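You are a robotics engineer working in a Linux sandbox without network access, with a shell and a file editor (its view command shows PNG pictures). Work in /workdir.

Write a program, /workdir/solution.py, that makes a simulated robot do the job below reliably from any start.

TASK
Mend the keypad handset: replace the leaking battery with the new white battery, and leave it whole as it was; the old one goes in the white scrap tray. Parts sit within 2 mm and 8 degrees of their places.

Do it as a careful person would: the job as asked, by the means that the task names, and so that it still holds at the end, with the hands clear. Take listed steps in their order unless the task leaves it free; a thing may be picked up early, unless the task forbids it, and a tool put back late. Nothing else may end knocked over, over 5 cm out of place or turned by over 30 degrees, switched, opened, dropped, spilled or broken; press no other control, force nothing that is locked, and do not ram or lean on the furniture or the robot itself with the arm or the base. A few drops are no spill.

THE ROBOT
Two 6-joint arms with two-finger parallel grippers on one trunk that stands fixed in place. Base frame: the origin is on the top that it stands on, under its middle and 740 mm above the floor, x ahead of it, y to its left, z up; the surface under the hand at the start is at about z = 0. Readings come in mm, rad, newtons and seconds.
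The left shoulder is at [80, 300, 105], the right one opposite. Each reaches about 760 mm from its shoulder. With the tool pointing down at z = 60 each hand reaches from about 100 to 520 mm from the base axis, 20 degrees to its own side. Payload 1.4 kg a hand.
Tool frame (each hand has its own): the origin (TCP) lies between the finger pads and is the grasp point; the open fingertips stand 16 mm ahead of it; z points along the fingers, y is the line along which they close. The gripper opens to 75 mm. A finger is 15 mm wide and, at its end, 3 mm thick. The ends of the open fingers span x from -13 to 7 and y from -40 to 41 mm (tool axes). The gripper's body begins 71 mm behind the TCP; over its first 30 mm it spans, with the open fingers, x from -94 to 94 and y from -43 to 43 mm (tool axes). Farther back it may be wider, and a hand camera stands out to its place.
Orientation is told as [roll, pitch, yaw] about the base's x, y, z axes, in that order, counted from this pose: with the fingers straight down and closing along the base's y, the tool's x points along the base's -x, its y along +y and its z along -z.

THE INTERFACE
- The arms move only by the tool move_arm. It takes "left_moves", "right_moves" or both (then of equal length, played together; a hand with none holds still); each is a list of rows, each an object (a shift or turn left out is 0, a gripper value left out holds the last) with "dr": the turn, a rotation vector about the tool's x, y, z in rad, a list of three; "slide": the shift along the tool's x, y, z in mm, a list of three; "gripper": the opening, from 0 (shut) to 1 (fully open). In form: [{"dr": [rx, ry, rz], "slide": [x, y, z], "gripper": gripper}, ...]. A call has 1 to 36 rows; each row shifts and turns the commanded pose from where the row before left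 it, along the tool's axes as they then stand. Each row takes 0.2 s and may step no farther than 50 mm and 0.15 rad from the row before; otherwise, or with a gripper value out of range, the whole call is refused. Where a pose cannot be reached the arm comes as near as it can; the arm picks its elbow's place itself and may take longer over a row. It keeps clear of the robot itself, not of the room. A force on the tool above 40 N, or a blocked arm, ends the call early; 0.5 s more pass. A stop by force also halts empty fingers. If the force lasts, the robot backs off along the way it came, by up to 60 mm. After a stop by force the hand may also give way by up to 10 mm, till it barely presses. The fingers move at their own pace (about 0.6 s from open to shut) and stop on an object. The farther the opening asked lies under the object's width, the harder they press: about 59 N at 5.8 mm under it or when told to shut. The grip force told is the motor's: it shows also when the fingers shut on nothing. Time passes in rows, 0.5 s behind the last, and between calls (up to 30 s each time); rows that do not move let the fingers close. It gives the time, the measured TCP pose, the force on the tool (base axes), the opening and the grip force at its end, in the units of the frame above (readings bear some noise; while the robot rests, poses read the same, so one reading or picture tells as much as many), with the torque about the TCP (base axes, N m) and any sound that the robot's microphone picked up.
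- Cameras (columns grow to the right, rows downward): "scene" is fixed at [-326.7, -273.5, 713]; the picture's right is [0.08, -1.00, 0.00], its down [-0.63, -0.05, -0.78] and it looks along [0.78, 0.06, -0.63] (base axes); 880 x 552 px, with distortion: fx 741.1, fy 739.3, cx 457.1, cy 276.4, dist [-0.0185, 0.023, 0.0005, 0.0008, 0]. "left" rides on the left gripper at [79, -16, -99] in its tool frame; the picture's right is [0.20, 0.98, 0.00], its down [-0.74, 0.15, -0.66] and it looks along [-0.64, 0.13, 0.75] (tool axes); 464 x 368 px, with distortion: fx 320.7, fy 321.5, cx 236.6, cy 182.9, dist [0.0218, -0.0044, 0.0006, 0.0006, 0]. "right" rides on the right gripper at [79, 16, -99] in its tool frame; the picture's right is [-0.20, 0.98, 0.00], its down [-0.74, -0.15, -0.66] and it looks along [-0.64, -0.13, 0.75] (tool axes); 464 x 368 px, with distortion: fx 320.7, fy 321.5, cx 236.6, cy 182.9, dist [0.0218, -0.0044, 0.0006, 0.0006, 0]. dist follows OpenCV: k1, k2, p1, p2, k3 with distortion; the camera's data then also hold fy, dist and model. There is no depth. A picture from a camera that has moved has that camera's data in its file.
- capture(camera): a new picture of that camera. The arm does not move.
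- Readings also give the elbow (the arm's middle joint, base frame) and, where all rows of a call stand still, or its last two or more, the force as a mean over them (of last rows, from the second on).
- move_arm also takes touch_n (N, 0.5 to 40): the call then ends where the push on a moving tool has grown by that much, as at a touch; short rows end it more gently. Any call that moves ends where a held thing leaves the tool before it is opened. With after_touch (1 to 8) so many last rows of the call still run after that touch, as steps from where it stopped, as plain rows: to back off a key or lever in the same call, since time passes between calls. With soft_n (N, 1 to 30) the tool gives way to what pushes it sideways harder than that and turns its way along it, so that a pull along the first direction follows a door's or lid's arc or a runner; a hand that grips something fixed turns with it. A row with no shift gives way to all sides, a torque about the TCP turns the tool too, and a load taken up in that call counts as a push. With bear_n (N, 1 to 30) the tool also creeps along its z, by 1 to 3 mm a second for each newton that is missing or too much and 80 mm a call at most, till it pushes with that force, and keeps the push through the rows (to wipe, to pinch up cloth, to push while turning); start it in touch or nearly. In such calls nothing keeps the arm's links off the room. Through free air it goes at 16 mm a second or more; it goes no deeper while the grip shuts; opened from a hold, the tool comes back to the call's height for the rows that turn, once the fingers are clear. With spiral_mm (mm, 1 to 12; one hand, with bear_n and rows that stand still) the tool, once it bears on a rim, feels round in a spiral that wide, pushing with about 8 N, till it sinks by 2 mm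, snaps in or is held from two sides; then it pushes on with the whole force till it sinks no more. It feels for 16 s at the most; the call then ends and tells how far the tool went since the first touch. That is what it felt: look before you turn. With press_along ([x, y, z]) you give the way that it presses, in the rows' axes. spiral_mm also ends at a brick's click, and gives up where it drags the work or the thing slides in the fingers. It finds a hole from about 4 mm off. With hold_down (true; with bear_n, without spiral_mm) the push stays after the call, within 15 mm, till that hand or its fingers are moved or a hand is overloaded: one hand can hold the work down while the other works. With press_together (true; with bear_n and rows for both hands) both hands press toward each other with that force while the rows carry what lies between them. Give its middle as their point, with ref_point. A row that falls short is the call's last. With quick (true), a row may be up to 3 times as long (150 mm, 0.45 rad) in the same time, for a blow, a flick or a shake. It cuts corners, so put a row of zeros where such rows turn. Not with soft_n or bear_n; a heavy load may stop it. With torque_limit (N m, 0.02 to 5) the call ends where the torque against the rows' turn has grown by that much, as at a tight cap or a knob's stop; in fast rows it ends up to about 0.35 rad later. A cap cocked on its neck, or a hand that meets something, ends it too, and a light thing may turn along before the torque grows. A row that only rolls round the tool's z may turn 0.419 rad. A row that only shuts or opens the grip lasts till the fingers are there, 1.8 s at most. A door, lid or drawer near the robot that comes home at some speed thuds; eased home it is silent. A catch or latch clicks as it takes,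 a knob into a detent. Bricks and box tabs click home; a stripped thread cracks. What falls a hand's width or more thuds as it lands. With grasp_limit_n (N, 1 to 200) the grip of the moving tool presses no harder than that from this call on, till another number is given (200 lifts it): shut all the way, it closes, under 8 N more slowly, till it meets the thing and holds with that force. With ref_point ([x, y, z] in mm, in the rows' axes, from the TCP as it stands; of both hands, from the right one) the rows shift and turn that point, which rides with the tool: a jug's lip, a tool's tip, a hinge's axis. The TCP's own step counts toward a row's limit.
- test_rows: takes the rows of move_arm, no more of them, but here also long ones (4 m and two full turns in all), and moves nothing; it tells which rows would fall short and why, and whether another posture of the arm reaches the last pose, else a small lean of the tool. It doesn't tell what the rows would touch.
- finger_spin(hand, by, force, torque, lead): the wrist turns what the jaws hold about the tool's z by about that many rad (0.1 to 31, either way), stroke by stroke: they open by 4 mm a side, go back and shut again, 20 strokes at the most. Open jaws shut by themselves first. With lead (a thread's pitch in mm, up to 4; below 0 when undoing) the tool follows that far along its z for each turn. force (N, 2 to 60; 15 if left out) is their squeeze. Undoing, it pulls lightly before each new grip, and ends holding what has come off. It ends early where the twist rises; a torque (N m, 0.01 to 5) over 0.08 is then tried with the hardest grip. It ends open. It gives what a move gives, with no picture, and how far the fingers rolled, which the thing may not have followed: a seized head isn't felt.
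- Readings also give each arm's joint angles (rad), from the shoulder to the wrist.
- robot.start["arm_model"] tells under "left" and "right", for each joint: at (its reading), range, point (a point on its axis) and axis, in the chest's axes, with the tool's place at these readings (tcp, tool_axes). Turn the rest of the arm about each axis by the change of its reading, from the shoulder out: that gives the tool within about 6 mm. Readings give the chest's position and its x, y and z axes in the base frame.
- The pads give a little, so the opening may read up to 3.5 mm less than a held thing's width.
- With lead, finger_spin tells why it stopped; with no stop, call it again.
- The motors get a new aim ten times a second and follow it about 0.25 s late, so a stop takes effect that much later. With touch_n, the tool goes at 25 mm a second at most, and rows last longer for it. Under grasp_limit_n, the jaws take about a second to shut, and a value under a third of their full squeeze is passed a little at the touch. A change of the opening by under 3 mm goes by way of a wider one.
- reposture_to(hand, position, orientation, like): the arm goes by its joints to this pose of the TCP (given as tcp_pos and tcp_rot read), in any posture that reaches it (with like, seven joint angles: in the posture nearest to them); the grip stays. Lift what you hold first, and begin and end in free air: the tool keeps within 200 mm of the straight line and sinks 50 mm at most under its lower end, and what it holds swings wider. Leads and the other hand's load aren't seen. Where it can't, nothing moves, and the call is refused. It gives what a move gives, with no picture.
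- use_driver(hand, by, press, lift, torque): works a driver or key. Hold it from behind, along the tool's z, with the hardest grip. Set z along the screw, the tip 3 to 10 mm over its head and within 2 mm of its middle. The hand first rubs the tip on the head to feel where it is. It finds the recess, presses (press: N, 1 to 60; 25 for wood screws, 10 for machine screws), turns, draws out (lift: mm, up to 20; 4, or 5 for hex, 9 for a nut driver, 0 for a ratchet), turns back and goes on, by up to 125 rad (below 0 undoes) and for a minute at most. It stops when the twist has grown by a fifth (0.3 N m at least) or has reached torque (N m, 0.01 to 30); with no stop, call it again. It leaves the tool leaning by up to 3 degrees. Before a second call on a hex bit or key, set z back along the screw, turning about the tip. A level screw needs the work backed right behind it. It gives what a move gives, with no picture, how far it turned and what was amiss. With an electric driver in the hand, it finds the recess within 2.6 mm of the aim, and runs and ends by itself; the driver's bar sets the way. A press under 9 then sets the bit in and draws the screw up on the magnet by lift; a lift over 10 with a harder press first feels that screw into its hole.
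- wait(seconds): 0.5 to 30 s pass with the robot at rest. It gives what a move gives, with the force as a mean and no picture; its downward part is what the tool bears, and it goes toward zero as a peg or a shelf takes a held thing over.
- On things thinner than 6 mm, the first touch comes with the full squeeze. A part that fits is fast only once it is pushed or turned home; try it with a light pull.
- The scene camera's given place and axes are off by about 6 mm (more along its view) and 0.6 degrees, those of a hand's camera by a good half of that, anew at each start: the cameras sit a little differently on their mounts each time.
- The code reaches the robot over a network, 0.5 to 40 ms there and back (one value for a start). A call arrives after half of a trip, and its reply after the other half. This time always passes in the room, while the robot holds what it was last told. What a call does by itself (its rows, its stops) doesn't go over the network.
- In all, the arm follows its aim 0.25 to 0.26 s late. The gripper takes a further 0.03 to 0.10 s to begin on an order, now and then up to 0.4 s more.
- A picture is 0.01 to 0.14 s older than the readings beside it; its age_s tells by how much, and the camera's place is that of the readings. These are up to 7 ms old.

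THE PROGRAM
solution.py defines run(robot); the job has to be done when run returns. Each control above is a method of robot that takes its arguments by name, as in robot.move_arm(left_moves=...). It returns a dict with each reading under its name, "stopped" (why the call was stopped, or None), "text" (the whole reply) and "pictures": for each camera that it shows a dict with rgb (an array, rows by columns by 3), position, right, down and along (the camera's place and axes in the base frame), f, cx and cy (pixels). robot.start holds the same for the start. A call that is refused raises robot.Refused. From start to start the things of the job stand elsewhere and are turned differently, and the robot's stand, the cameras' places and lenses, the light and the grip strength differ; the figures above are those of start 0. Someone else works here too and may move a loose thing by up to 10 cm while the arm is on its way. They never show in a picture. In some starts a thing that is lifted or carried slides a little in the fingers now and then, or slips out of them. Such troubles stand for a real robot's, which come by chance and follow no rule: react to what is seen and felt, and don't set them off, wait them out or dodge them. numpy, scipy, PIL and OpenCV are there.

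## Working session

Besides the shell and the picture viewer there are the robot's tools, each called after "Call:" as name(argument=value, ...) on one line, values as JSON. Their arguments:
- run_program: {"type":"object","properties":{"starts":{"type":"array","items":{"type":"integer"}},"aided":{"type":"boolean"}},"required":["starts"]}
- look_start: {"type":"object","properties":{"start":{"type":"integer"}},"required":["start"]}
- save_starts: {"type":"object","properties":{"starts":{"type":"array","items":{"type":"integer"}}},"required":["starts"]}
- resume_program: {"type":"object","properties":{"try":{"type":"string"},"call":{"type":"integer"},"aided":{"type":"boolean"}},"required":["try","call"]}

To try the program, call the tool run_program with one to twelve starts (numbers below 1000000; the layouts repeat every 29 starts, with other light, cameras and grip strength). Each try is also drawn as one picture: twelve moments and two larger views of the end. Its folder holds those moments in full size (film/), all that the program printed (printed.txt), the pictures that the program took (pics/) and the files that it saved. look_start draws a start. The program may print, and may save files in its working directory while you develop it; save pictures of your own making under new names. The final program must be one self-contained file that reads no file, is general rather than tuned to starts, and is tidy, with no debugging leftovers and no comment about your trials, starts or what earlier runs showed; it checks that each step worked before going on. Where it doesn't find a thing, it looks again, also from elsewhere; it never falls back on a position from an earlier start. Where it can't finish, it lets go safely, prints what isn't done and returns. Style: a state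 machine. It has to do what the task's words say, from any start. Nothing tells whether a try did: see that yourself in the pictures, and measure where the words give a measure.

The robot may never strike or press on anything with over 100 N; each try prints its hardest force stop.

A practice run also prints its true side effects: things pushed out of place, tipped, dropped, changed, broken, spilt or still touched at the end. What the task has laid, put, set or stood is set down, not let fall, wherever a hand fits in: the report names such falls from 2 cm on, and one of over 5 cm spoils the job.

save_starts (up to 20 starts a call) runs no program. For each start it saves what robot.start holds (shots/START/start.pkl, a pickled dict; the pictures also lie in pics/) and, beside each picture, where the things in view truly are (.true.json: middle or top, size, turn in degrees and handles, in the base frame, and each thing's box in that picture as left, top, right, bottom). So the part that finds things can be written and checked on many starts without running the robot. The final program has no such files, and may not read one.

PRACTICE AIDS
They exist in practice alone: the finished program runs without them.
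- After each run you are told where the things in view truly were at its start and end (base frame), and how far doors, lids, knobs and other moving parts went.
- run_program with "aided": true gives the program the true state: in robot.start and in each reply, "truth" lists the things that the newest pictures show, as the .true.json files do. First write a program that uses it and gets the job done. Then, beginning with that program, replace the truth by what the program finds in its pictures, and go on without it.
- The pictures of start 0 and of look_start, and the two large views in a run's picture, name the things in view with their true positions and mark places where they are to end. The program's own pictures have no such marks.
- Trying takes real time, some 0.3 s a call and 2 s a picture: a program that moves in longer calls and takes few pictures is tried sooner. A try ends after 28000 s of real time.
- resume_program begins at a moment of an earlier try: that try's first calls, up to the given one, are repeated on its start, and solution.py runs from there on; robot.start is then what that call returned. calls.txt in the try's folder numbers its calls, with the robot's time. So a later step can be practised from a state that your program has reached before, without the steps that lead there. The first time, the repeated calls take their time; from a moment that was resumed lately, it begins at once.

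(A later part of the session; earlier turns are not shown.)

```bash
cd /workdir && cat src/h_job*
```

```text
# ---------------------------------------------------------------- the job

ASIDE, SCRAP, HOME = "set aside", "put in the scrap tray", "fitted"
STEPS = [(COVER, ASIDE), (LID, ASIDE), (OLD_BATTERY, SCRAP), (NEW_BATTERY, HOME), (LID, HOME), (COVER, HOME),
         (OLD_BATTERY, SCRAP)]      # the last one only makes sure that it still lies there
HOVER, CLEAR = 42.0, 33.0           # heights of the empty fingertips and of a carried part's underside
WORKSPACE = [(330, -160), (330, -280), (430, -220), (240, -220), (400, -90)]        # to look from, in the base's frame
AROUND = [(-10, -100), (-150, -35), (-10, 60), (115, 0), (100, -110), (-150, -120), (-150, 60), (100, 60), (-20, 0)]


class Job:
    """A state machine: each state is a method that returns the next state."""

    def __init__(self, robot):
        self.robot, self.arm = robot, Arm(robot)
        self.eyes = Eyes(robot, self.arm)
        self.steps = list(STEPS)
        self.known = {}             # where each thing was last seen
        self.handset = HERE         # it has some play in its nest
        self.inside = [OLD_BATTERY, LID, COVER]
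        self.hold = None            # the held part's pose in the hand
        self.target = None          # where the held part goes
        self.polarity = 0.0         # which way round a battery lies in the bay
        self.pickups = Counter()    # for each part
        self.entries = 0            # tries to get the part in since it was picked up
        self.troubles = 0

    @property
    def part(self):
        return self.steps[0][0]

    @property
    def aim(self):
        return self.steps[0][1]

    def run(self):
        state = self.survey
        while state:
            try:
                state = state()
            except (Trouble, self.robot.Refused) as trouble:
                state = self.give_up(trouble)

    def give_up(self, trouble):
        """Tells what is not done. A held part is still set down, on a free place if that can be."""
        self.troubles += 1
        if self.troubles == 1:
            left = dict.fromkeys(f"{part.name} {aim}" for part, aim in self.steps)
            print(f"Stopped: {trouble}. Not done: {', '.join(left)}.")
            if self.hold is not None:
                self.steps = [(self.part, ASIDE)]
                return self.lift
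        return self.leave if self.troubles < 4 else None

    # -------- judging

    def seat(self, part):
        return self.handset @ part.seat @ flat(0, 0, 0, 0.0 if part.symmetric else self.polarity)

    def offset(self):
        """The part's pose against its seat."""
        off = inv(self.seat(self.part)) @ self.known[self.part]
        return off @ flat(0, 0, 0, np.pi) if self.part.symmetric and off[0, 0] < 0 else off

    def proud(self):
        """How far the part's highest corner stands above its place."""
        return apply(self.offset(), self.part.corners)[:, 2].max()

    def entered(self):
        """Whether the part lies in its opening, so that it only has to go down."""
        depth = self.part.rim - self.proud()
        return depth > 0.8 and close(self.offset(), HERE, 2.5 if depth > 3 else 1.1, 10, 3)

    def in_place(self):
        part, T = self.part, self.known[self.part]
        if self.aim == HOME:
            return close(self.offset(), HERE, 1.5, part.vague, 3) and (not part.snaps or self.arm.snapped())
        if self.aim == SCRAP:
            corners = apply(inv(self.known[TRAY]) @ T, part.corners)
            return bool(np.all(corners < TRAY.box[1]) and np.all(corners[:, :2] > TRAY.box[0][:2]))
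        return apart(T, part.seat)[0] > 60 and abs(T[2, 3] - part.level_near(T)) < 2 and tilt_of(T) < 0.08

    def awkward(self):
        """Whether the part lies in the fingers so that it cannot be fitted."""
        hand = self.destination() @ inv(self.hold)
        return abs(self.hold[0, 3]) > 6.5 or tilt_of(hand) > 0.2 or abs(yaw_of(hand)) > 1.0

    # -------- looking

    def note_solids(self):
        self.eyes.solids = FENCE_SOLIDS + [(self.handset, *box) for box in HANDSET_BOXES]
        self.eyes.solids += [(raised(self.seat(part), -0.3), *part.box) for part in self.inside]

    def look(self):
        """A new picture. It renews the poses of the hand, of the handset and of a held part."""
        eyes = self.eyes
        self.note_solids()
        view = eyes.look()
        if self.hold is not None:
            self.track(view)
            view.block(apply(eyes.hand @ self.hold, self.part.corners))
        eyes.place(view)
        fit = view.fit(HANDSET, HERE, spread(0.5, 0.02, 0.01, 0.5), eyes.solids, 5)
        if fit.share > 0.8 and view.placed:
            self.handset = fit.T
        if self.hold is not None:
            self.known[self.part] = eyes.hand @ self.hold
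        return view

    def track(self, view):
        """Finds how the part lies between the fingers. A big change counts only if it fits clearly better."""
        hand, part = self.eyes.hand, self.part
        guess, best = hand @ self.hold, Fit(None, 0.45, 0)
        slight = np.array([1.0, 0.4, 1.0 if part.vague < 1 else 0.02, 0.03, 0.03, 0.015])
        for sigma, reach in ((slight, 0), (slight, 8), (np.array([4, 0.5, 3, 0.04, 0.15, 0.02]), 26)):
            if best.share < 0.8:
                fit = view.fit(part.marks, guess, sigma, reach=reach)
                best = fit if fit.share > best.share + 0.2 else best
        if best.T is not None:
            self.hold = inv(hand) @ best.T

    def sight(self, view, thing):
        """Seeks the thing where it was, then in all of the picture."""
        fit = thing in self.known and self.eyes.follow(view, thing, self.known[thing], spread(1.5, 1, 1.5, 2), 10)
        fit = fit or self.eyes.spot(view, thing)
        if fit:
            self.known[thing] = fit.T
        return bool(fit)

    def seek(self, thing):
        """Looks over the board till it has seen the thing."""
        last = self.known.get(thing, HERE)[:2, 3]
        for x, y in [last] + sorted(AROUND, key=lambda place: np.linalg.norm(place - last)):
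            if self.sight(self.hover(x, y, height=70 if self.hold is None else HOVER), thing):
                return
        raise Trouble(f"the {thing.name} cannot be found")

    # -------- moving

    def go(self, goal, gap=None):
        self.arm.move(self.eyes.as_read(goal), gap)

    def rise(self, height):
        if self.eyes.hand[2, 3] < height - 3:
            self.go(raised(self.eyes.hand, height - self.eyes.hand[2, 3]))

    def hover(self, x, y, yaw=0.0, height=HOVER):
        self.rise(HOVER - 6)
        self.go(flat(x, y, height, yaw), 75 if self.hold is None else None)
        return self.look()

    def bring(self, goal):
        """Takes the held part there. Gives the picture from there, or nothing if the part is lost."""
        self.go(goal @ inv(self.hold))
        return None if self.lost() else self.look()

    def lost(self):
        if self.hold is not None and not self.arm.spans(self.part.width):
            self.known[self.part], self.hold = self.eyes.hand @ self.hold, None
        return self.hold is None

    def let_go(self):
        self.hold = None
        self.arm.grip(self.part.width + 12)

    def grasp_pose(self):
        part, T = self.part, self.known[self.part]
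        if abs(yaw_of(T)) > np.pi / 2:
            T = T @ flat(0, 0, 0, np.pi)
        return T @ flat(0, 0, -min(part.depth, T[2, 3]))

    def carrying(self, T):
        """The pose over T at which the part is clear of all on the board."""
        return raised(T, CLEAR - apply(T, self.part.corners)[:, 2].min())

    def free_place(self, yaw):
        """A place near the nest where the part and the open fingers have room on the board."""
        part = self.part
        size = np.abs(turn((0, 0, yaw))[:2, :2]) @ (part.length + 24, part.width + 44)
        clear = cv2.morphologyEx(self.eyes.clear.astype(np.uint8), cv2.MORPH_CLOSE, np.ones((2, 2)))
        places = RASTER[cv2.erode(clear, np.ones((size / CELL).astype(int), np.uint8)).ravel() > 0]
        if not len(places):
            raise Trouble("there is no free place on the board")
        return flat(*places[np.linalg.norm(places - (BAY, -30), axis=1).argmin()], part.height, yaw)

    def destination(self):
        part, known = self.part, self.known
        if self.aim == HOME:
            target = self.seat(part)
        elif self.aim == SCRAP:
            target = flat(*known[TRAY][:2, 3], TRAY_FLOOR + part.height, yaw_of(self.hold))
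        elif part is LID and RAILS in known:
            target = flat(*known[RAILS][:2, 3], FENCE + part.height, yaw_of(known[RAILS]))
        elif part.symmetric or abs(wrap(yaw_of(self.hold) - self.polarity)) < np.pi / 2:
            target = self.free_place(yaw_of(self.hold))
        else:
            return self.free_place(yaw_of(self.hold) + 1.9)     # so that it can be taken the other way round
        if part.symmetric and (target @ inv(self.hold))[0, 0] < 0:
            target = target @ flat(0, 0, 0, np.pi)
        return target

    # -------- states

    def survey(self):
        """Finds the handset in its nest, then the other things and the free places round it."""
        arm, eyes = self.arm, self.eyes
        self.note_solids()
        for x, y in WORKSPACE:
            arm.move(pose((x, y, 105), turn((0, -0.15, 0))), 75)
            eyes.rebase(pose((0, 0, arm.pose[2, 3] - 9), arm.pose[:3, :3]))
            if eyes.calibrate() and eyes.find_nest(eyes.look()):
                self.go(pose((-15, 0, 55), turn((0, -0.1, 0))))
                view = eyes.look()
                if eyes.find_nest(view) and eyes.find_squares(view):
                    break
        else:
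            raise Trouble("the handset cannot be found")
        self.known = {part: self.seat(part) for part in self.inside}
        for count, (x, y) in enumerate(AROUND):
            missing = [thing for thing in (NEW_BATTERY, TRAY, RAILS) if thing not in self.known]
            if not missing and count > 3:
                break
            view = self.hover(x, y, height=70)
            for thing in missing if view.placed else ():
                self.sight(view, thing)
        for thing in (NEW_BATTERY, TRAY):
            if thing not in self.known:
                self.seek(thing)
        return self.inspect

    def inspect(self):
        """Looks at the step's part from close by. The step is done once the part is seen in its place."""
        part = self.part
        for _ in range(4):
            goal = self.grasp_pose()
            view = self.hover(*goal[:2, 3], yaw_of(goal))
            if not self.sight(view, part):
                self.seek(part)
            elif close(goal, self.grasp_pose(), 12, 40, 35):
                break
        if self.aim == SCRAP and part not in self.inside and not self.sight(view, TRAY):
            self.seek(TRAY)
        if self.in_place():
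            self.inside += [part] if self.aim == HOME else []
            self.steps.pop(0)
            self.arm.sounds.clear()
            return self.inspect if self.steps else self.leave
        if self.aim == HOME and self.entered() and not self.arm.snapped() and self.entries < 6:
            return self.press
        self.pickups[part] += 1
        if self.pickups[part] > 12:
            raise Trouble(f"the {part.name} could not be {self.aim}")
        return self.grasp

    def grasp(self):
        part, arm, eyes = self.part, self.arm, self.eyes
        gap = part.width + 14
        for above, tolerance in ((part.depth + 4, (3.0, 3.0, 3.0)), (0.0, (2.2, 1.3, 2.0))):
            for _ in range(4):
                self.go(raised(self.grasp_pose(), above), gap)
                if not self.sight(self.look(), part) or not close(eyes.hand, self.grasp_pose(), 12, 30, 20):
                    return self.inspect
                if close(eyes.hand, raised(self.grasp_pose(), above), *tolerance):
                    break
        if part is OLD_BATTERY and part in self.inside:
            self.polarity = np.pi * (self.known[part][0, 0] < 0)
        if not arm.shut(part.width, part.squeeze):
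            arm.grip(gap)
            return self.inspect
        fit = self.look().fit(part.marks, self.known[part], np.array([1.5, 2.5, 0.15, 0.02, 0.01, 0.035]), reach=12)
        self.hold = inv(eyes.hand) @ fit.T
        self.known[part], self.entries = fit.T, 0
        return self.unsnap if part.snaps and (arm.snapped() or close(self.offset(), HERE, 3, 2, 5)) else self.lift

    def unsnap(self):
        """Turns the handset against its fences so that they hold it down, and pulls the part off."""
        part, arm = self.part, self.arm
        start, fast = arm.pose, part in self.inside or arm.snapped()
        arm.sounds.clear()
        for twist in (0.12, 0.17, -0.17, 0.22):
            arm.shift(yaw=twist, rows=2)
            for _ in range(10):
                arm.shift((0, 0, 3))
                risen = arm.pose[2, 3] - start[2, 3]
                if risen > 3:
                    break
            if arm.heard("pop") and not arm.snapped():
                self.inside, fast = [other for other in self.inside if other is not part], False
            if self.lost():
                return self.inspect
            if risen > 3 and not fast:
                arm.move(raised(start, risen + 5))
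                return self.lift
            arm.move(raised(start, -1))
        self.let_go()
        return self.inspect

    def lift(self):
        self.inside = [other for other in self.inside if other is not self.part]
        self.arm.sounds.clear()
        return self.carry if self.bring(self.carrying(self.eyes.hand @ self.hold)) else self.inspect

    def carry(self):
        """Takes the part over its destination a stretch at a time, and looks after each."""
        part = self.part
        for _ in range(12):
            if self.aim == HOME and self.awkward():
                self.steps.insert(0, (part, ASIDE))
            self.target = self.destination()
            goal = self.carrying(self.target)
            way = (goal - self.known[part])[:2, 3]
            stretches = 1 + np.linalg.norm(way) // 95
            goal[:2, 3] -= way * (1 - 1 / stretches)
            view = self.bring(goal)
            if not view:
                return self.inspect
            if self.aim == SCRAP and not self.sight(view, TRAY) and stretches == 1:
                self.seek(TRAY)
            elif close(self.known[part], self.destination(), 12, 100, 30):
                return self.align if self.aim == HOME else self.set_down
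        raise Trouble(f"the {part.name} cannot be brought to its place")

    def set_down(self):
        self.target = self.destination()
        for above in (6.0, -1.5):
            view = self.bring(raised(self.target, above))
            if not view:
                return self.inspect
            if self.aim == SCRAP and self.sight(view, TRAY):
                self.target = self.destination()
        if self.part is LID:
            self.known.pop(RAILS, None)
        self.let_go()
        return self.inspect

    def align(self):
        """Holds the part just over its opening. After some tries it is set down and taken anew."""
        part = self.part
        self.entries += 1
        if self.proud() < part.rim + 2 and not self.bring(raised(self.known[part], part.rim + 4 - self.offset()[2, 3])):
            return self.inspect
        if self.entries > 4 or self.awkward():
            self.steps.insert(0, (part, ASIDE))
            return self.lift
        for _ in range(3):
            if not self.bring(raised(self.destination(), part.rim + 3)):
                return self.inspect
            if close(self.offset(), flat(0, 0, part.rim + 3), 1.3, 2.5, 1.0):
                break
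        return self.enter

    def enter(self):
        """Lays the part on its opening, and rubs it round there till it sinks in."""
        part = self.part
        if not self.bring(raised(self.destination(), part.rim - 2.5)):
            return self.inspect
        for radius in (5.0, 7.0, 7.0):
            off = self.offset()
            if self.entered():
                break
            if off[2, 3] > part.rim + 0.7:
                self.arm.shift((0, 0, part.rim - off[2, 3] - 1.5))
            self.arm.rub(-self.eyes.frame[:2, :2] @ self.seat(part)[:2, :2] @ off[:2, 3], -yaw_of(off), radius)
            if self.lost():
                return self.inspect
            self.look()
        return self.lower if self.entered() else self.align

    def lower(self):
        """Lets the part down into its opening, and lets go there with no load on it, lest it latch askew."""
        arm, height = self.arm, self.offset()[2, 3]
        if height > 2:
            arm.push((0, 0, -4), at=raised(arm.pose, 0.5 - height), rows=3)
        arm.push((0, 0, 0 if arm.snapped() else 1.5))
        self.known[self.part] = self.seat(self.part)
        self.let_go()
        return self.inspect

    def press(self):
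        """Presses on the middle of the part with the shut fingertips, till it snaps in."""
        part, arm = self.part, self.arm
        self.entries += 2
        top = flat(*self.known[part][:3, 3], yaw_of(self.eyes.hand))
        arm.shut(1, 200)
        self.go(raised(top, 6))
        self.go(raised(top, -1))
        for force in (10, 18, 26, 32) if part.snaps else (6,):
            arm.push((0, 0, -force), rows=3)
            if arm.snapped():
                break
        return self.inspect

    def leave(self):
        """Takes the hand clear. What it still holds is first put down where it is."""
        if self.hold is not None:
            lowest = apply(self.eyes.hand @ self.hold, self.part.corners)[:, 2].min()
            self.arm.move(raised(self.arm.pose, -lowest), touch_n=8)
            self.let_go()
        self.arm.move(raised(self.arm.pose, max(0.0, 120 - self.arm.pose[2, 3])))


def run(robot):
    Job(robot).run()
```

```bash
cd /workdir && cat src/head.py src/a_geometry.py src/c_colours.py src/e_models.py src/f_arm.py
```

```text
"""Replaces the leaking battery of the keypad handset, with the right arm and the camera on its hand."""
from collections import Counter

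import cv2
import numpy as np
from scipy.ndimage import gaussian_filter1d
from scipy.spatial.transform import Rotation
# ---------------------------------------------------------------- geometry

def pose(t=(0, 0, 0), R=None):
    T = np.eye(4)
    T[:3, 3] = t
    if R is not None:
        T[:3, :3] = R
    return T


def turn(v):
    return cv2.Rodrigues(np.array(v, float))[0]


def rotvec(R):
    return Rotation.from_matrix(R[:3, :3]).as_rotvec()


def flat(x, y, z, yaw=0.0):
    return pose((x, y, z), turn((0, 0, yaw)))


def inv(T):
    return pose(-T[:3, :3].T @ T[:3, 3], T[:3, :3].T)


def apply(T, P):
    return np.asarray(P, float) @ T[:3, :3].T + T[:3, 3]


def raised(T, dz):
    return pose((0, 0, dz)) @ T


def yaw_of(T):
    return float(np.arctan2(T[1, 0], T[0, 0]))


def tilt_of(T):
    return float(np.arccos(np.clip(T[2, 2], -1, 1)))


def wrap(angle):
    return (angle + np.pi) % (2 * np.pi) - np.pi


def screw(T):
    """A pose as six numbers: shift and rotation vector."""
    return np.r_[T[:3, 3], rotvec(T)]


def unscrew(v):
    return pose(v[:3], turn(v[3:]))


def apart(a, b):
    """How far two poses are from each other: level distance, height and angle."""
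    shift = a[:3, 3] - b[:3, 3]
    return float(np.hypot(*shift[:2])), float(abs(shift[2])), float(np.linalg.norm(rotvec(inv(a) @ b)))


def close(a, b, xy, z, degrees):
    return bool(np.all(np.array(apart(a, b)) <= (xy, z, np.radians(degrees))))


def spread(xy, z, tilt, yaw):
    """Uncertainty of a pose, from millimetres and degrees."""
    return np.r_[xy, xy, z, np.radians([tilt, tilt, yaw])]
# ---------------------------------------------------------------- colours

ANY, RED, GREEN, YELLOW, BLUE, BROWN, PALE, GREY = range(8)


def colour_maps(rgb):
    """For each colour, how well each pixel matches it, from 0 to 1. The red board sets the white balance."""
    r, g, b = cv2.split(cv2.GaussianBlur(rgb, (0, 0), 0.6))
    board = (r > 1.5 * g) & (r > 1.3 * b) & (g < 1.5 * b) & (r > 50) & (r < 240)
    if board.mean() > 0.05:
        g, b = (c * np.float32(0.42 / np.median(c[board] / r[board])) for c in (g, b))
    top = np.maximum(np.maximum(r, g), b) + 8

    def ramp(value, low, high):
        return np.clip((value - low) / (high - low), 0, 1)

    red = ramp((r - g) / top, 0.2, 0.34) * ramp((g - b) / top, 0.2, 0.12)
    green = ramp((g - np.maximum(r, b)) / top, 0.06, 0.14) * ramp((g - b) / top, 0.14, 0.22)
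    yellow = ramp((g - b) / top, 0.26, 0.38) * ramp((r - g) / top, 0.0, 0.08)
    blue = ramp((b - r) / top, 0.2, 0.34)
    grey = 1 - np.maximum.reduce([red, green, yellow, blue])
    return {ANY: np.ones_like(r), RED: red, GREEN: green, YELLOW: yellow, BLUE: blue,
            BROWN: ramp((r - b) / top, 0.3, 0.4) * (1 - red), PALE: grey * ramp(top, 70, 95), GREY: grey}
# ---------------------------------------------------------------- the things of the job
# The board's frame has its origin in the middle of the nest, on the board, with x toward the
# handset's foot. A part's frame has its origin in the middle of its top, with x along its length.

HERE = np.eye(4)
FENCE, DECK, BLOCKS, HEAD = 6.75, 7.75, 13.75, 19.85        # heights over the board
BAY = 13.85                                                 # the bay's middle along the handset
TRAY_FLOOR = 4.0
FENCE_PLAN = [(-30, 30, 25.6, 35.2), (-30, 30, -35.2, -25.6), (-72.1, -60.6, -15.1, 15.1), (60.6, 72.1, -15.1, 15.1)]
FENCES = joined(outline(*plan, FENCE, ANY, FENCE, 1.5) for plan in FENCE_PLAN)
FENCE_SOLIDS = [(HERE, (x0, y0, 0), (x1, y1, FENCE)) for x0, x1, y0, y1 in FENCE_PLAN]

HANDSET = (joined(line((x, -18, HEAD), (x, -2, HEAD), LIGHT_LINE, ANY, width=1.3, pitch=1.5)
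                  for x in -46.4 + 3.0 * np.arange(-2, 3))
           + outline(-60, -31, -25, 25, HEAD - 0.1, GREY, 19.0, 8.0, "SWN"))
HANDSET_BOXES = [((-60, -25, 0), (60, 25, DECK)), ((-60, -25, 0), (-31, 25, HEAD - 0.2)),
                 ((-28.3, -22.6, 0), (-12.5, 22.6, BLOCKS)), ((41.3, -22.6, 0), (57.3, 22.6, BLOCKS))]
HANDSET_BOXES += [((x, y, 0), (x + 10.6, y + 5.1, BLOCKS)) for x in (-12.5, 30.7) for y in (-22.6, 17.5)]

# One finger's edge against the board, from the middle of its tip: forward, outward, up.
FINGER = np.array([(-5.95, 20.05, 57.6), (-5.94, 7.62, 27.86), (-6.1, 2.56, 0.68), (-5.08, 0.2, 0.34),
                   (5.08, 0.09, 0.54), (17.64, 0.15, 14.17), (48.47, 2.22, 48.28)])


def finger_edges(gap):
    return [(FINGER + (0, gap / 2, 0)) * (1, side, 1) for side in (1, -1)]


def finger_marks(gap):
    left, right = finger_edges(gap)
    return joined(line(a, b, STEP, GREY, pitch=1.2, margin=0.6)
                  for edge in (left, right[::-1]) for a, b in zip(edge, edge[1:]))


def grid_marks(phase, middle, radius=150.0):
    """The board's printed squares round a point."""
    xs, ys = (p + 20.0 * np.arange(np.ceil((m - radius - p) / 20), (m + radius - p) / 20)
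              for p, m in zip(phase, middle))
    lines = [((x, ys[0], 0), (x, ys[-1], 0)) for x in xs] + [((xs[0], y, 0), (xs[-1], y, 0)) for y in ys]
    return joined(line(a, b, GRID_LINE, RED, pitch=4.0, margin=2.0) for a, b in lines)


class Thing:
    """What a thing looks like. Its face and what surrounds it are patches: (colour, weight, rectangles)."""

    vague = 1.8     # how far its height may be misjudged in a picture

    def __init__(self, name, size, marks, face, surround, least=0.72, symmetric=True):
        self.name, self.marks, self.least, self.symmetric = name, marks, least, symmetric
        self.face, self.patches = face, face + surround
        self.length, self.width, self.height = size
        self.levels = [self.height]     # the heights at which its top may lie
        self.box = ((-self.length / 2, -self.width / 2, -self.height), (self.length / 2, self.width / 2, 0.0))
        self.corners = np.array(np.meshgrid(*zip(*self.box))).reshape(3, -1).T
        self.templates = [(yaw, self.template(yaw)) for yaw in np.radians(np.arange(-90, 90 if symmetric else 270, 7.5))]

    def level_near(self, T):
        return min(self.levels, key=lambda level: abs(level - T[2, 3]))

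    def template(self, yaw):
        half = int(max(np.abs(plans).max() for _, _, plans in self.patches) * 1.3 / CELL)
        offsets = CELL * (np.mgrid[:2 * half + 1, :2 * half + 1].transpose(1, 2, 0) - half)
        x, y = (offsets @ turn((0, 0, yaw))[:2, :2]).transpose(2, 0, 1)
        kernels = {}
        for colour, weight, plans in self.patches:
            inside = np.any([(x >= x0) & (x <= x1) & (y >= y0) & (y <= y1) for x0, x1, y0, y1 in plans], axis=0)
            kernels[colour] = kernels.get(colour, 0.0) + weight * inside / inside.sum()
        return kernels

    def shares(self, view, T, colour, plans):
        """How much of each of these rectangles has the colour; None where too little of it shows."""
        for x0, x1, y0, y1 in plans:
            points = apply(T, np.mgrid[x0 + 0.5:x1, y0 + 0.5:y1, 0:1].reshape(3, -1).T)
            shown = view.shows(points)
            yield np.mean(view.colour_at(colour, points[shown]) > 0.5) if shown.mean() > 0.25 else None

    def matches(self, view, T):
        """Whether the thing's own face shows there, in its colours."""
        return all(share is not None and (share > 0.65 if weight > 0 else share < 0.35)
                   for colour, weight, plans in self.face for share in self.shares(view, T, colour, plans))


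class Part(Thing):
    """A thing that the hand moves. The fingertips go depth below its top.

    It has a seat in the handset, and stands higher by rim where it misses the way in.
    """

    def __init__(self, name, size, marks, face, surround, seat, rim, depth, stands):
        super().__init__(name, size, marks, face, surround, symmetric=self.snaps)
        self.seat, self.rim, self.depth = flat(seat[0], 0, seat[1]), rim, depth
        self.levels += [self.height + stand for stand in stands]

    def level_near(self, T):
        return self.seat[2, 3] if apart(T, self.seat)[0] < 8 else super().level_near(T)


def ring(x0, x1, y0, y1, inner=2.0, outer=8.0):
    a, b = inner, outer
    return [(x0 - b, x1 + b, y1 + a, y1 + b), (x0 - b, x1 + b, y0 - b, y0 - a),
            (x0 - b, x0 - a, y0 - a, y1 + a), (x1 + a, x1 + b, y0 - a, y1 + a)]


class Plate(Part):
    """A coloured part with ribs across it, which snaps into its seat."""

    snaps, squeeze, vague = True, 200, 0.9

    def __init__(self, name, size, colour, corner, ribs, rib_size, **handling):
        plan = (-size[0] / 2, size[0] / 2, -size[1] / 2, size[1] / 2)
        marks = outline(*plan, 0, colour, size[2], corner) + joined(
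            line((x, -rib_size[0] / 2, 0), (x, rib_size[0] / 2, 0), DARK_LINE, ANY, width=rib_size[1], pitch=3.0)
            for x in ribs)
        super().__init__(name, size, marks, [(colour, 1, [plan])], [(colour, -1, ring(*plan))], **handling)


class Battery(Part):
    """Both batteries have a blue band at their contacts; the leaking one has brown stains."""

    snaps, squeeze = False, 30

    def __init__(self, name, stained, stand):
        plan, band = (-26.5, 26.5, -17, 17), (-26.5, -19.6, -17, 17)
        marks = (outline(*plan, 0, ANY, 6.0, 1.5, "ESN") + outline(*band, 0, BLUE, 6.0, 1.5, "W")
                 + outline(*band, 0, BLUE, 0.0, 1.5, "E"))
        face = [(BLUE, 0.7, [(-26.5, -19.6, -17, -7), (-26.5, -19.6, 7, 17)]), (RED, -0.3, [plan])]
        surround = [(BLUE, -0.7, ring(*band)), (RED, 0.3, ring(*plan))]
        super().__init__(name, (53, 34, 6), marks, face, surround, (BAY, BLOCKS), 6.0, 5.0, [stand])
        self.stained = stained

    def matches(self, view, T):
        stains = next(self.shares(view, T, BROWN, [(-18, 24, -14, 14)]))
        return super().matches(view, T) and stains is not None and (stains > 0.1) == self.stained


COVER = Plate("green cover", (89.9, 50, 11), GREEN, 5.0, 10.0 * np.arange(-3, 4), (32, 2.4),
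              seat=(14.45, 19.65), rim=9.2, depth=8.5, stands=[])
LID = Plate("yellow lid", (64.1, 42, 4), YELLOW, 6.0, (-16, 0, 16), (30, 1.5),
            seat=(BAY, 17.65), rim=2.8, depth=6.0, stands=[FENCE])
OLD_BATTERY, NEW_BATTERY = Battery("leaking battery", True, TRAY_FLOOR), Battery("new battery", False, FENCE)
NEST = FENCES + HANDSET + COVER.marks.moved(COVER.seat)
TRAY_PLAN = (-42.5, 42.5, -57.5, 57.5)
TRAY = Thing("scrap tray", (85, 115, 20),
             outline(*TRAY_PLAN, -1, PALE, 19.0, 10.0) + outline(-41.7, 41.7, -56.7, 56.7, -20, ANY, -19.0, 10.0)[::3],
             [(PALE, 1, [TRAY_PLAN])], [(RED, 1, ring(*TRAY_PLAN, 8.0, 18.0))], least=0.55)
RAIL_PLAN = [(x - 2, x + 2, -15, 15) for x in (-20, 20)]
RAILS = Thing("empty rails", (44, 30, FENCE), joined(outline(*plan, 0, GREY, FENCE) for plan in RAIL_PLAN),
              [(RED, -1, RAIL_PLAN), (RED, 1, [(-9, 9, -15, 15)] + ring(-22, 22, -15, 15, 8.0, 13.0))], [])
# ---------------------------------------------------------------- moving the arm

class Trouble(Exception):
    """The job cannot go on."""


class Arm:
    """Moves the hand, in poses as the motors read them. Each soft joint is aimed ahead by its lag."""

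    STIFFNESS = 1000.0 * np.array([80, 170, 85, 10, 10, 10])        # N mm per rad

    def __init__(self, robot):
        self.robot, self.chain = robot, Chain(robot.start)
        self.lag = np.array([[4, 8, 8, 5, 7, 5], [-5, -14, -6, -10, -7, -7]]) / 1000.0      # going up, going down
        self.sounds = []
        self.read(robot.start)
        self.aim = self.q

    def read(self, reply):
        R = Rotation.from_euler("xyz", reply[SIDE + "_tcp_rot"]).as_matrix()
        self.pose = pose(reply[SIDE + "_tcp_pos"], R @ DOWN) @ TIP
        coarse = np.array(reply[SIDE + "_joint angles"])[self.chain.real]
        fine = self.chain.solve(self.pose, coarse)
        self.q = coarse if fine is None else fine
        self.gap, self.force = reply[SIDE + "_finger_gap"], np.array(reply[SIDE + "_wrist_force"])
        self.stopped = reply["stopped"]
        self.listen(reply)
        if self.stopped or "out of reach" in reply["text"]:
            self.aim = self.q

    def listen(self, reply):
        self.sounds += [line for line in reply["text"].splitlines() if line.startswith("heard")]

    def heard(self, sound):
        return any(sound in line for line in self.sounds)

    def snapped(self):
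        """Whether the last that was heard of a catch is that it took."""
        heard = " ".join(self.sounds)
        return heard.rfind("snap") > heard.rfind("pop")

    def send(self, aims, gap=None, **options):
        """Plays a list of joint aims as rows."""
        rows, last = [], self.aim
        for aim in aims:
            before = self.chain.forward(last)[0] @ inv(TIP)
            whole = screw(inv(before) @ self.chain.forward(aim)[0] @ inv(TIP))
            count = 1 + int(max(np.linalg.norm(whole[:3]) / 40, np.linalg.norm(whole[3:]) / 0.13))
            for share in np.arange(1, count + 1) / count:
                after = self.chain.forward(last + (aim - last) * share)[0] @ inv(TIP)
                step, before = screw(inv(before) @ after), after
                rows.append({"slide": step[:3].tolist(), "dr": step[3:].tolist()})
            last = aim
        if gap is not None:
            rows[0]["gripper"] = float(np.clip(gap / 75.0, 0, 1))
        self.aim = last
        for first in range(0, len(rows), 36):
            self.read(self.robot.move_arm(**{SIDE + "_moves": rows[first:first + 36]}, **options))
            if self.stopped:
                break

    def joints(self, goal, q=None, lean=0.5):
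        """Joint angles for a pose. Far out, where the wrist cannot hold it upright, the hand leans."""
        x, y, _ = goal[:3, 3] - self.chain.points[0]
        axis = np.array([y, -x, 0]) / np.hypot(x, y)
        for angle in np.arange(0, lean + 0.01, 0.025):
            found = self.chain.solve(pose(goal[:3, 3], turn(axis * angle) @ goal[:3, :3]), self.q if q is None else q)
            if self.chain.within(found, 0.14):
                return found
        return None

    def move(self, goal, gap=None, **options):
        """Takes the hand along a straight line through free air."""
        ends = np.array([np.r_[T[:3, 3], Rotation.from_matrix(T[:3, :3]).as_euler("xyz")] for T in (self.pose, goal)])
        way = ends[1] - ends[0]
        count = 1 + int(max(np.linalg.norm(way[:3]) / 20, np.linalg.norm(way[3:]) / 0.1))
        path = [self.q]
        for stop in np.linspace(*ends, count + 1)[1:]:
            path.append(self.joints(pose(stop[:3], Rotation.from_euler("xyz", stop[3:]).as_matrix()), path[-1]))
            if path[-1] is None:
                raise Trouble("a place is out of the arm's reach")
        steps = np.diff(path, axis=0)
        drive = np.clip(steps / 0.0015, -1, 1)
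        aims = path[1:] + self.lag.mean(0) + drive * (self.lag[0] - self.lag[1]) / 2
        if count == 1:
            further = self.aim + 0.6 * steps[0]
            aims[0] = np.where((np.abs(drive[0]) == 1) & ((further - aims[0]) * drive[0] > 0), further, aims[0])
        self.send(aims, gap, **options)
        if not self.stopped:
            for lag, sign in zip(self.lag, (1, -1)):
                moved = (sign * steps[-1] > 0.003) & (sign * (self.q - path[-2]) > 0.003)
                lag += 0.25 * moved * np.clip(self.aim - self.q - lag, -0.005, 0.005)

    def push(self, force, torque=(0, 0, 0), at=None, rows=1):
        """Aims the joints so that the hand, where it is, bears on what it touches with about this load."""
        q = self.q if at is None else self.chain.solve(at, self.q)
        load = self.chain.forward(q)[1].T @ np.r_[force, 1000.0 * np.array(torque)] / self.STIFFNESS
        aim = q + self.lag.mean(0) + load
        self.send(np.linspace(self.aim, aim, rows + 1)[1:])

    def shift(self, way=(0, 0, 0), yaw=0.0, rows=1):
        """Moves the aim itself, whether or not the hand follows."""
        T = self.chain.forward(self.aim)[0]
        aim = self.chain.solve(pose(T[:3, 3] + way, turn((0, 0, yaw)) @ T[:3, :3]), self.aim)
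        if aim is None:
            raise Trouble("a place is out of the arm's reach")
        self.send(np.linspace(self.aim, aim, rows + 1)[1:])

    def grip(self, gap, **options):
        """Works the fingers with the joints slack, so that the hand stays where it is."""
        self.send([self.q + self.lag.mean(0)], gap, **options)

    def shut(self, width, squeeze):
        """Shuts the fingers. Tells whether they have stopped at this width."""
        for _ in range(3):
            self.grip(0, grasp_limit_n=squeeze)
            if self.gap < width + 1:
                break
        return self.spans(width)

    def spans(self, width):
        return abs(self.gap + 1 - width) < 3

    def rub(self, way, yaw, radius):
        """With the wrist alone, rubs the hand round a point near by, in a widening spiral."""
        wrist = np.linalg.inv(self.chain.forward(self.q)[1][[0, 1, 5], 3:])
        middle = np.r_[self.aim[:3], (self.q + self.lag.mean(0))[3:] + wrist @ (*way, yaw)]
        angles = np.arange(24) * np.pi / 3
        radii = np.linspace(0.3, 1, len(angles)) * radius
        spiral = np.c_[radii * np.cos(angles), radii * np.sin(angles), 0.004 * radii * np.sin(0.6 * angles)]
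        self.send([*(middle + np.c_[np.zeros_like(spiral), spiral @ wrist.T]), middle])
```

```bash
cd /workdir && cat src/g_eyes.py src/d_chain.py harness.py x3.py
```

```text
# ---------------------------------------------------------------- seeing with the hand's camera

class Drift:
    """How the hand's true pose differs from the read one. This changes smoothly from place to place."""

    SCALE = np.array([1, 1, 1, 100, 100, 100])

    def __init__(self):
        self.places, self.errors = np.zeros((0, 6)), np.zeros((0, 6))
        self.last, self.rest = np.zeros(6), np.zeros(6)

    @staticmethod
    def kinship(a, b):
        squares = ((a[:, None] - b[None]) ** 2).sum(2)
        return 400 * np.exp(-squares / (2 * 400 ** 2)) + np.exp(-squares / (2 * 80 ** 2))

    def trend(self, place):
        if not len(self.places):
            return np.zeros(6)
        mean = self.errors.mean(0)
        weights = np.linalg.solve(self.kinship(self.places, self.places) + 0.4 * np.eye(len(self.places)),
                                  self.errors - mean)
        return mean + self.kinship(place[None], self.places)[0] @ weights

    def note(self, read, true, sure):
        """A sure note counts for good; any other only near by and till the next one."""
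        error = np.r_[(true - read)[:3, 3], rotvec(true @ inv(read))]
        self.last = screw(read) * self.SCALE
        if sure:
            self.places, self.errors = np.r_[self.places, [self.last]], np.r_[self.errors, [error]]
        self.rest = error - self.trend(self.last)

    def distance(self, read):
        return np.linalg.norm(screw(read) * self.SCALE - self.last)

    def error(self, read):
        return self.trend(screw(read) * self.SCALE) + self.rest * np.exp(-0.5 * (self.distance(read) / 100) ** 2)

    def true(self, read):
        error = self.error(read)
        return pose(read[:3, 3] + error[:3], turn(error[3:]) @ read[:3, :3])

    def read(self, true):
        read = true
        for _ in range(3):
            error = self.error(read)
            read = pose(true[:3, 3] - error[:3], turn(-error[3:]) @ true[:3, :3])
        return read


class Eyes:
    """Keeps the hand's true pose over the board, and finds things there."""

    def __init__(self, robot, arm):
        self.robot, self.arm = robot, arm
        self.mount = inv(arm.pose) @ View(robot.start["pictures"][SIDE]).T
        self.frame, self.drift = HERE, Drift()      # the board's frame in the base's, as the motors read it
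        self.phase = None                           # of the board's squares
        self.solids = []                            # what may hide an edge
        self.clear = np.zeros((CELLS, CELLS), bool)

    @property
    def read(self):
        return inv(self.frame) @ self.arm.pose

    @property
    def hand(self):
        return self.drift.true(self.read)

    def as_read(self, goal):
        return self.frame @ self.drift.read(goal)

    def rebase(self, hand):
        """Begins a new frame, in which the hand is here. A slight turn is put down to the arm."""
        yaw = yaw_of(self.arm.pose @ inv(hand))
        R = turn((0, 0, yaw if abs(yaw) > 0.12 else 0.0))
        self.frame, self.drift = pose(self.arm.pose[:3, 3] - R @ hand[:3, 3], R), Drift()
        self.drift.note(self.read, hand, True)

    def calibrate(self):
        """Finds how the camera sits on the hand from the open fingers in its picture."""
        view = self.capture()
        view.T = self.mount
        fit = view.fit(finger_marks(self.arm.gap), HERE, spread(4, 4, 0.3, 0.3), reach=30)
        if fit.share > 0.75:
            self.mount = inv(fit.T) @ self.mount
        return fit.share > 0.75

    def capture(self):
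        reply = self.robot.capture(camera=SIDE)
        self.arm.listen(reply)
        view = View(reply["pictures"][SIDE])
        view.T = self.hand @ self.mount
        view.blocked[int(0.82 * view.height):] = 1
        return view

    def look(self):
        """A new picture, with the fingers left out."""
        view, hand = self.capture(), self.hand
        for edge in finger_edges(self.arm.gap):
            inner = edge[:2] * (1, 0, 1) + edge[3] * (0, 1, 0)
            view.block(apply(hand, np.r_[edge[1:6], inner[1:]]))
            view.block(apply(hand, np.r_[edge[[0, 1, 5, 6]], inner, edge[[0, 6]] + (0, 0, 18)]))
        return view

    def place(self, view):
        """Places the camera by the board's squares; the nest's fences tell which square is which."""
        guess, pivot = view.T, flat(*self.hand[:2, 3], 0)
        doubt = min(1.2 + 0.025 * self.drift.distance(self.read), 5.0)
        for start in [(0, 0), (0, 10), (10, 0), (10, 10)][:4 if doubt > 2 else 1]:
            view.T = flat(*start, 0) @ guess
            if self.on_squares(view, pivot, doubt):
                break
        else:
            view.T = guess
            return
        view.T = flat(*20 * np.round((guess - view.T)[:2, 3] / 20), 0) @ view.T
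        sure = False
        for shift in sorted(20 * (np.mgrid[:3, :3].reshape(2, -1).T - 1), key=np.linalg.norm):
            nest = flat(*shift, 0)
            fit = view.fit(FENCES, nest, spread(0.4, 0.05, 0.02, 0.1), [(nest @ T, *box) for T, *box in self.solids])
            if fit.share > 0.7 and fit.seen > 40:
                view.T, sure = inv(nest) @ view.T, True
                break
        view.placed = True
        self.drift.note(self.read, view.T @ inv(self.mount), sure)
        colours, known = view.from_above([RED], 0.0)
        known[known] = ~hidden(np.c_[RASTER, np.zeros(len(RASTER))][known.ravel()], view.T[:3, 3], self.solids)
        self.clear[known] = colours[RED][known] > 0.3

    def on_squares(self, view, pivot, doubt):
        for reach in (int(5 * doubt) + 2, 0):
            grid = self.squares(view, self.phase, pivot[:2, 3])
            fit = view.fit((grid + FENCES).moved(inv(pivot)), pivot, spread(doubt, 0.9 + doubt / 3, 0.8, 0.6),
                           self.solids, reach)
            view.T = pivot @ inv(fit.T) @ view.T
        return all(view.agreement(grid[np.abs(grid.along[:, k]) > 0.5], HERE, self.solids) > 0.4 for k in (0, 1))

    @staticmethod
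    def squares(view, phase, middle):
        """The lines of the squares that lie free and near enough to be seen."""
        grid = grid_marks(phase, middle)
        on_board = view.sample(cv2.erode(view.colours[RED], np.ones((7, 7))), view.project(grid.at)[None])[0] > 0.5
        return grid[on_board & (np.linalg.norm(grid.at - view.T[:3, 3], axis=1) < 280)]

    def find_nest(self, view):
        """Finds the closed handset in its nest by its cover, and makes the nest the frame of all poses."""
        fits = [Fit(HERE, 0.0, 0)]
        for rough in self.sweep(view, COVER, COVER.seat[2, 3] - 3):
            rough = raised(rough, 3)
            for cover in (view.fit(COVER.marks, rough, spread(4, 5, 2.5, 4), reach=24).T, rough):
                for yaw in (0, np.pi):
                    guess = cover @ flat(0, 0, 0, yaw) @ inv(COVER.seat)
                    guess = view.fit(NEST, guess, spread(3, 4, 2.5, 3), reach=18).T
                    solids = [(guess @ T, *box) for T, *box in self.solids]
                    fits.append(view.fit(NEST, guess, spread(1.5, 2, 1.5, 1), solids, 8))
        best = max(fits, key=lambda fit: fit.share * fit.seen)
        if best.share < 0.8 or best.seen < 0.4 * len(NEST.at):
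            return False
        view.T = inv(best.T) @ view.T
        self.rebase(view.T @ inv(self.mount))
        return True

    def find_squares(self, view):
        """Finds where the lines of the board's squares lie about the nest."""
        steps = np.arange(-100, 100, 0.25)
        points = np.stack(np.meshgrid(steps, steps, [0.0], indexing="ij"), -1).reshape(-1, 3)
        uv = view.project(points).reshape(len(steps), len(steps), 2)
        board = view.sample(cv2.erode(view.colours[RED], np.ones((9, 9))), uv) > 0.5
        board &= view.shows(points).reshape(board.shape)
        level = np.log(view.sample(view.rgb, uv)[..., 0] + 10)
        phase = []
        for axis in (0, 1):
            dark = (gaussian_filter1d(level, 5, axis) - gaussian_filter1d(level, 1, axis)).clip(-0.02, 0.02)
            phase.append(steps[(dark * board).sum(1 - axis).reshape(-1, 80).sum(0).argmax()])
        for _ in range(2):
            grid = view.fit(self.squares(view, phase, (0, 0)), HERE, spread(1.0, 1.0, 0.7, 0.6), self.solids, 5)
            nest = view.fit(NEST, grid.T, spread(1.0, 0.02, 0.01, 0.02), self.solids, 5)
            phase = phase - (inv(grid.T) @ nest.T)[:2, 3]
            view.T = inv(nest.T) @ view.T
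        if min(grid.share / 0.4, nest.share / 0.8) < 1:
            return False
        self.phase = phase
        self.rebase(view.T @ inv(self.mount))
        return True

    @staticmethod
    def sweep(view, thing, z, count=3):
        """The poses at this height at which the thing's colours match the picture best."""
        colours, known = view.from_above({colour for colour, _, _ in thing.patches}, z)
        layers = {colour: (layer - 0.5) * known for colour, layer in colours.items()}
        scores = np.array([sum(cv2.filter2D(layers[colour], -1, kernel, borderType=cv2.BORDER_CONSTANT)
                               for colour, kernel in kernels.items()) for _, kernels in thing.templates])
        scores = scores.reshape(len(scores), -1)
        best, found = scores.max(0), []
        while len(found) < count and best.max() > 0.3:
            cell = best.argmax()
            found.append(flat(*RASTER[cell], z, thing.templates[scores[:, cell].argmax()][0]))
            best[np.linalg.norm(RASTER - RASTER[cell], axis=1) < 0.7 * thing.width] = 0
        return found

    def follow(self, view, thing, guess, sigma, reach):
        """Fits a lying thing near a guess. One that is nearly level at a known height is taken to be so."""
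        fit = view.fit(thing.marks, guess, sigma, reach=reach)
        if reach > 12:
            fit = view.fit(thing.marks, fit.T, np.minimum(sigma, spread(2, 2, 4, 2)), reach=8)
        z = thing.level_near(fit.T)
        if abs(z - fit.T[2, 3]) < thing.vague and tilt_of(fit.T) < 0.025 * thing.vague:
            level = view.fit(thing.marks, self.slid(view, fit.T, z), spread(1, 0.05, 0.05, 1), reach=4)
            fit = level if level.share > fit.share - 0.1 else fit
        good = fit.share >= thing.least and fit.seen > 0.4 * len(thing.marks.at) and thing.matches(view, fit.T)
        return fit if good else None

    @staticmethod
    def slid(view, T, z):
        """The level pose at height z that lies on the same line of sight."""
        eye = view.T[:3, 3]
        return flat(*eye + (T[:3, 3] - eye) * (eye[2] - z) / (eye[2] - T[2, 3]), yaw_of(T))

    def spot(self, view, thing):
        """Seeks the thing anywhere in the picture: lying level, else leaning on something."""
        roughs, doubt = self.sweep(view, thing, np.mean(thing.levels) - thing.height / 3), 2 + thing.height / 5
        passes = [(thing.levels, spread(doubt, 0.7, 0.5, 4), int(5 * doubt))]
        if isinstance(thing, Part):
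            passes.append((thing.height + np.array([4, 10, 16]), spread(doubt, 3, 9, 6), 26))
        fits = []
        for heights, sigma, reach in passes:
            fits += [self.follow(view, thing, self.slid(view, rough, z), sigma, reach) for rough in roughs for z in heights]
            if any(fit and fit.share > 0.9 for fit in fits):
                break
        return max(filter(None, fits), key=lambda fit: fit.share, default=None)
# ---------------------------------------------------------------- the arm's joints

SIDE = "right"
DOWN = np.diag([-1.0, 1.0, -1.0])       # tool axes with the fingers straight down
TIP = pose((0, 0, 16), DOWN)            # the hand's frame: between the fingertips, x ahead and z up


class Chain:
    """Kinematics of one arm, from the model that the robot gives at the start."""

    def __init__(self, start):
        model = start["arm_model"][SIDE]
        chest = pose(start["chest position"], np.array(start["chest axes"], float).T)
        real = [k for k, axis in enumerate(model["axis"]) if np.any(axis)]
        axes = np.array(model["axis"], float)[real] @ chest[:3, :3].T
        self.axes = axes / np.linalg.norm(axes, axis=1, keepdims=True)
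        self.points = apply(chest, np.array(model["point"], float)[real])
        self.rest = np.array(model["at"], float)[real]
        self.low, self.high = np.array(model["range"], float)[real].T
        u, _, v = np.linalg.svd(np.array(model["tool_axes"], float).T)
        self.real, self.hand = real, chest @ pose(model["tcp"], u @ v) @ TIP

    def forward(self, q):
        """The hand's pose at these joint angles, and how it moves with each of them."""
        T, frames = np.eye(4), []
        for axis, point, angle in zip(self.axes, self.points, q - self.rest):
            frames.append((T[:3, :3] @ axis, apply(T, point)))
            R = turn(axis * angle)
            T = T @ pose(point - R @ point, R)
        T = T @ self.hand
        return T, np.array([np.r_[np.cross(axis, T[:3, 3] - point), axis] for axis, point in frames]).T

    def solve(self, goal, q):
        """The joint angles near q that bring the hand to the goal, or None."""
        q = np.array(q, float)
        for _ in range(25):
            T, J = self.forward(q)
            miss = np.r_[goal[:3, 3] - T[:3, 3], rotvec(goal @ inv(T))]
            if np.abs(miss[:3]).max() < 1e-3 and np.abs(miss[3:]).max() < 1e-6:
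                return q
            step = np.linalg.lstsq(J, miss, rcond=None)[0]
            q += step * min(1.0, 0.4 / np.abs(step).max())
        return None

    def within(self, q, margin):
        return q is not None and bool(np.all((q > self.low + margin) & (q < self.high - margin)))

# ================= development harness
import pickle, time, os, sys, traceback
np.set_printoptions(precision=2, suppress=True, linewidth=200)
def fmt(T): return '(%.2f %.2f %.2f | %.1f %.1f %.1f)'%(*T[:3,3],*np.degrees(Rotation.from_matrix(T[:3,:3]).as_euler('xyz')))
class Rec:
    def __init__(s,robot):
        s.robot=robot; s.start=robot.start; s.Refused=robot.Refused; s.log=[('start',{},robot.start)]; s.n=0; s.pics=0
    def __getattr__(s,name):
        def call(**k):
            r=getattr(s.robot,name)(**k); s.log.append((name,k,r)); s.n+=1; s.pics+=name=='capture'; return r
        return call
LOG=[]; CTX={}
def P(*a):
    t=' '.join(str(x) for x in a); LOG.append(t)
    if CTX.get('echo'): print(t)
def after(cls,name,fn):
    old=getattr(cls,name)
    def new(self,*a,**k):
        r=old(self,*a,**k); fn(self,r,*a,**k); return r
    new.__name__=name; new.__qualname__=old.__qualname__; setattr(cls,name,new)
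def _read(a,r,reply):
    ex=[l for l in reply['text'].split('\n') if not l.startswith(('t:','left_','right_','chest','right joints','stops so far'))]
    CTX['t']=reply.get('t')
    if ex or reply['stopped']: P('      >>',reply['stopped'],' / '.join(ex)[:300])
after(Arm,'read',_read)
def _move(a,r,goal,*x,**k):
    d=a.pose[:3,3]-goal[:3,3]; P('    move miss',d,np.degrees(rotvec(a.pose@inv(goal))),'F',a.force,'gap',a.gap)
after(Arm,'move',_move)
for _n in ('push','shift','grip','rub'): after(Arm,_n,lambda a,r,*x,_n=_n,**k: P('   ',_n,str(x).replace('array','').replace('np.float64',''),{a:b for a,b in k.items() if a!='at'} or '',fmt(CTX['job'].eyes.hand),'F',a.force,'gap',a.gap))
def _fit(v,r,marks,*a,**k): CTX.setdefault('fits',[]).append((marks,r))
after(View,'fit',_fit)
def _look(j,v):
    CTX['view']=v; CTX.setdefault('views',{})[CTX['rec'].n]=v if CTX.get('keep') else None
    s='  look#%d'%CTX['rec'].n+('' if getattr(v,'placed',0) else ' UNPLACED')+' hand '+fmt(j.eyes.hand)
    s+=' d%.1f%s'%(np.linalg.norm((j.eyes.hand-CTX['guess'])[:3,3]),'' if len(j.eyes.drift.places) and (j.eyes.drift.places[-1]==j.eyes.drift.last).all() else '?')
    if j.hold is not None:
        f=([Fit(0,0,0)]+[f for m,f in CTX['fits'] if m is j.part.marks])[-1]
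        s+=' hold %s %.2f/%d'%(fmt(j.hold),f.share,f.seen)
        if j.aim==HOME: s+=' hs(%.1f %.1f %.1f) err '%(*j.handset[:2,3],np.degrees(yaw_of(j.handset)))+fmt(j.offset())
        elif j.target is not None: s+=' err '+fmt(inv(j.target)@j.known[j.part])
    CTX['fits']=[]; P(s)
    if 'onlook' in CTX: CTX['onlook'](j,v)
after(Job,'look',_look)
after(Eyes,'look',lambda e,v: CTX.update(guess=e.hand))
def _sight(j,r,view,thing,*a,**k):
    fs=[f for m,f in CTX['fits'] if m is thing.marks]
    P('    sight',thing.name,r,fmt(j.known[thing]) if thing in j.known else None,' '.join('%.2f/%d'%(f.share,f.seen) for f in fs[:8])); CTX['fits']=[]
after(Job,'sight',_sight)
def snapshot(j,name):
    things={v:k for k,v in globals().items() if isinstance(v,Thing)}
    class Pk(pickle.Pickler):
        def persistent_id(s,o):
            if isinstance(o,Thing): return things[o]
            if isinstance(o,type) and o in (Drift,Fit): return o.__name__
            if o is CTX['rec']: return 'rec'
            if o is j.arm: return 'arm'
    import io; b=io.BytesIO()
    d={k:v for k,v in j.__dict__.items() if k not in('arm','eyes','survey') and not isinstance(v,View)}
    Pk(b).dump((name,d,{k:v for k,v in j.eyes.__dict__.items()},{k:v for k,v in j.arm.__dict__.items() if k!='chain'},j.arm.chain.__dict__))
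    return b.getvalue()
def restore(rec,blob):
    import io
    j=Job.__new__(Job); j.arm=Arm.__new__(Arm); j.eyes=Eyes.__new__(Eyes); j.arm.chain=Chain.__new__(Chain)
    class Up(pickle.Unpickler):
        def persistent_load(s,k): return rec if k=='rec' else j.arm if k=='arm' else globals()[k]
    name,d,e,a,c=Up(io.BytesIO(blob)).load()
    j.__dict__.update(d); j.eyes.__dict__.update(e); j.arm.__dict__.update(a); j.arm.chain.__dict__.update(c)
    return j,name
SNAPS={}
def _state(name):
    old=getattr(Job,name)
    def new(j):
        n=CTX['rec'].n+CTX.get('offset',0)
        P('== %s [%s] call %d t=%s'%(name,j.steps[0][0].name+' '+j.steps[0][1] if j.steps else '',n,CTX.get('t')))
        CTX['path'].append(name)
        SNAPS.setdefault(n,snapshot(j,name)); return old(j)
    new.__name__=name; setattr(Job,name,new)
for _n in STATES_:
    if hasattr(Job,_n): _state(_n)
def run(robot):
    rec=CTX['rec']=Rec(robot); t0=time.time(); CTX['path']=[]
    try:
        if RESUME_:
            j,name=restore(rec,pickle.load(open('/workdir/runs/%s/snaps.pkl'%RESUME_[0],'rb'))[RESUME_[1]]); CTX['offset']=RESUME_[1]
            setattr(j,'survey',getattr(j,name))
        else: j=Job(rec)
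        CTX['job']=j
        if 'experiment' in globals(): experiment(j)
        else: j.run()
    except Exception:
        P(traceback.format_exc()); print(traceback.format_exc()[-600:])
    finally:
        if not CTX.get('echo'):
            open('trace.txt','w').write('\n'.join(LOG)+'\n')
            pickle.dump(rec.log,open('log.pkl','wb')); pickle.dump(SNAPS,open('snaps.pkl','wb'))
        print('calls',rec.n,'pics',rec.pics,'real %.0f'%(time.time()-t0),'t',CTX.get('t'),'states',len(CTX['path']),'grasps',CTX['path'].count('grasp'))
def experiment(j):
    st=j.enter
    for var in 'BACBACBC':
        P('#### ',var)
        while st.__name__!='lower': st=st()
        arm=j.arm; z=j.offset()[2,3]
        if var=='A': arm.push((0,0,-5),at=raised(arm.pose,-z),rows=3)
        if var=='B': arm.push((0,0,-5),at=raised(arm.pose,-z),rows=3); arm.push((0,0,3),rows=2)
        if var=='C': arm.push((0,0,0),rows=1)
        j.look()
        j.known[LID]=j.seat(LID); j.let_go()
        j.sight(j.hover(BAY,0),LID); P('RESULT',var,arm.sounds,fmt(j.offset()))
        st=j.grasp
```

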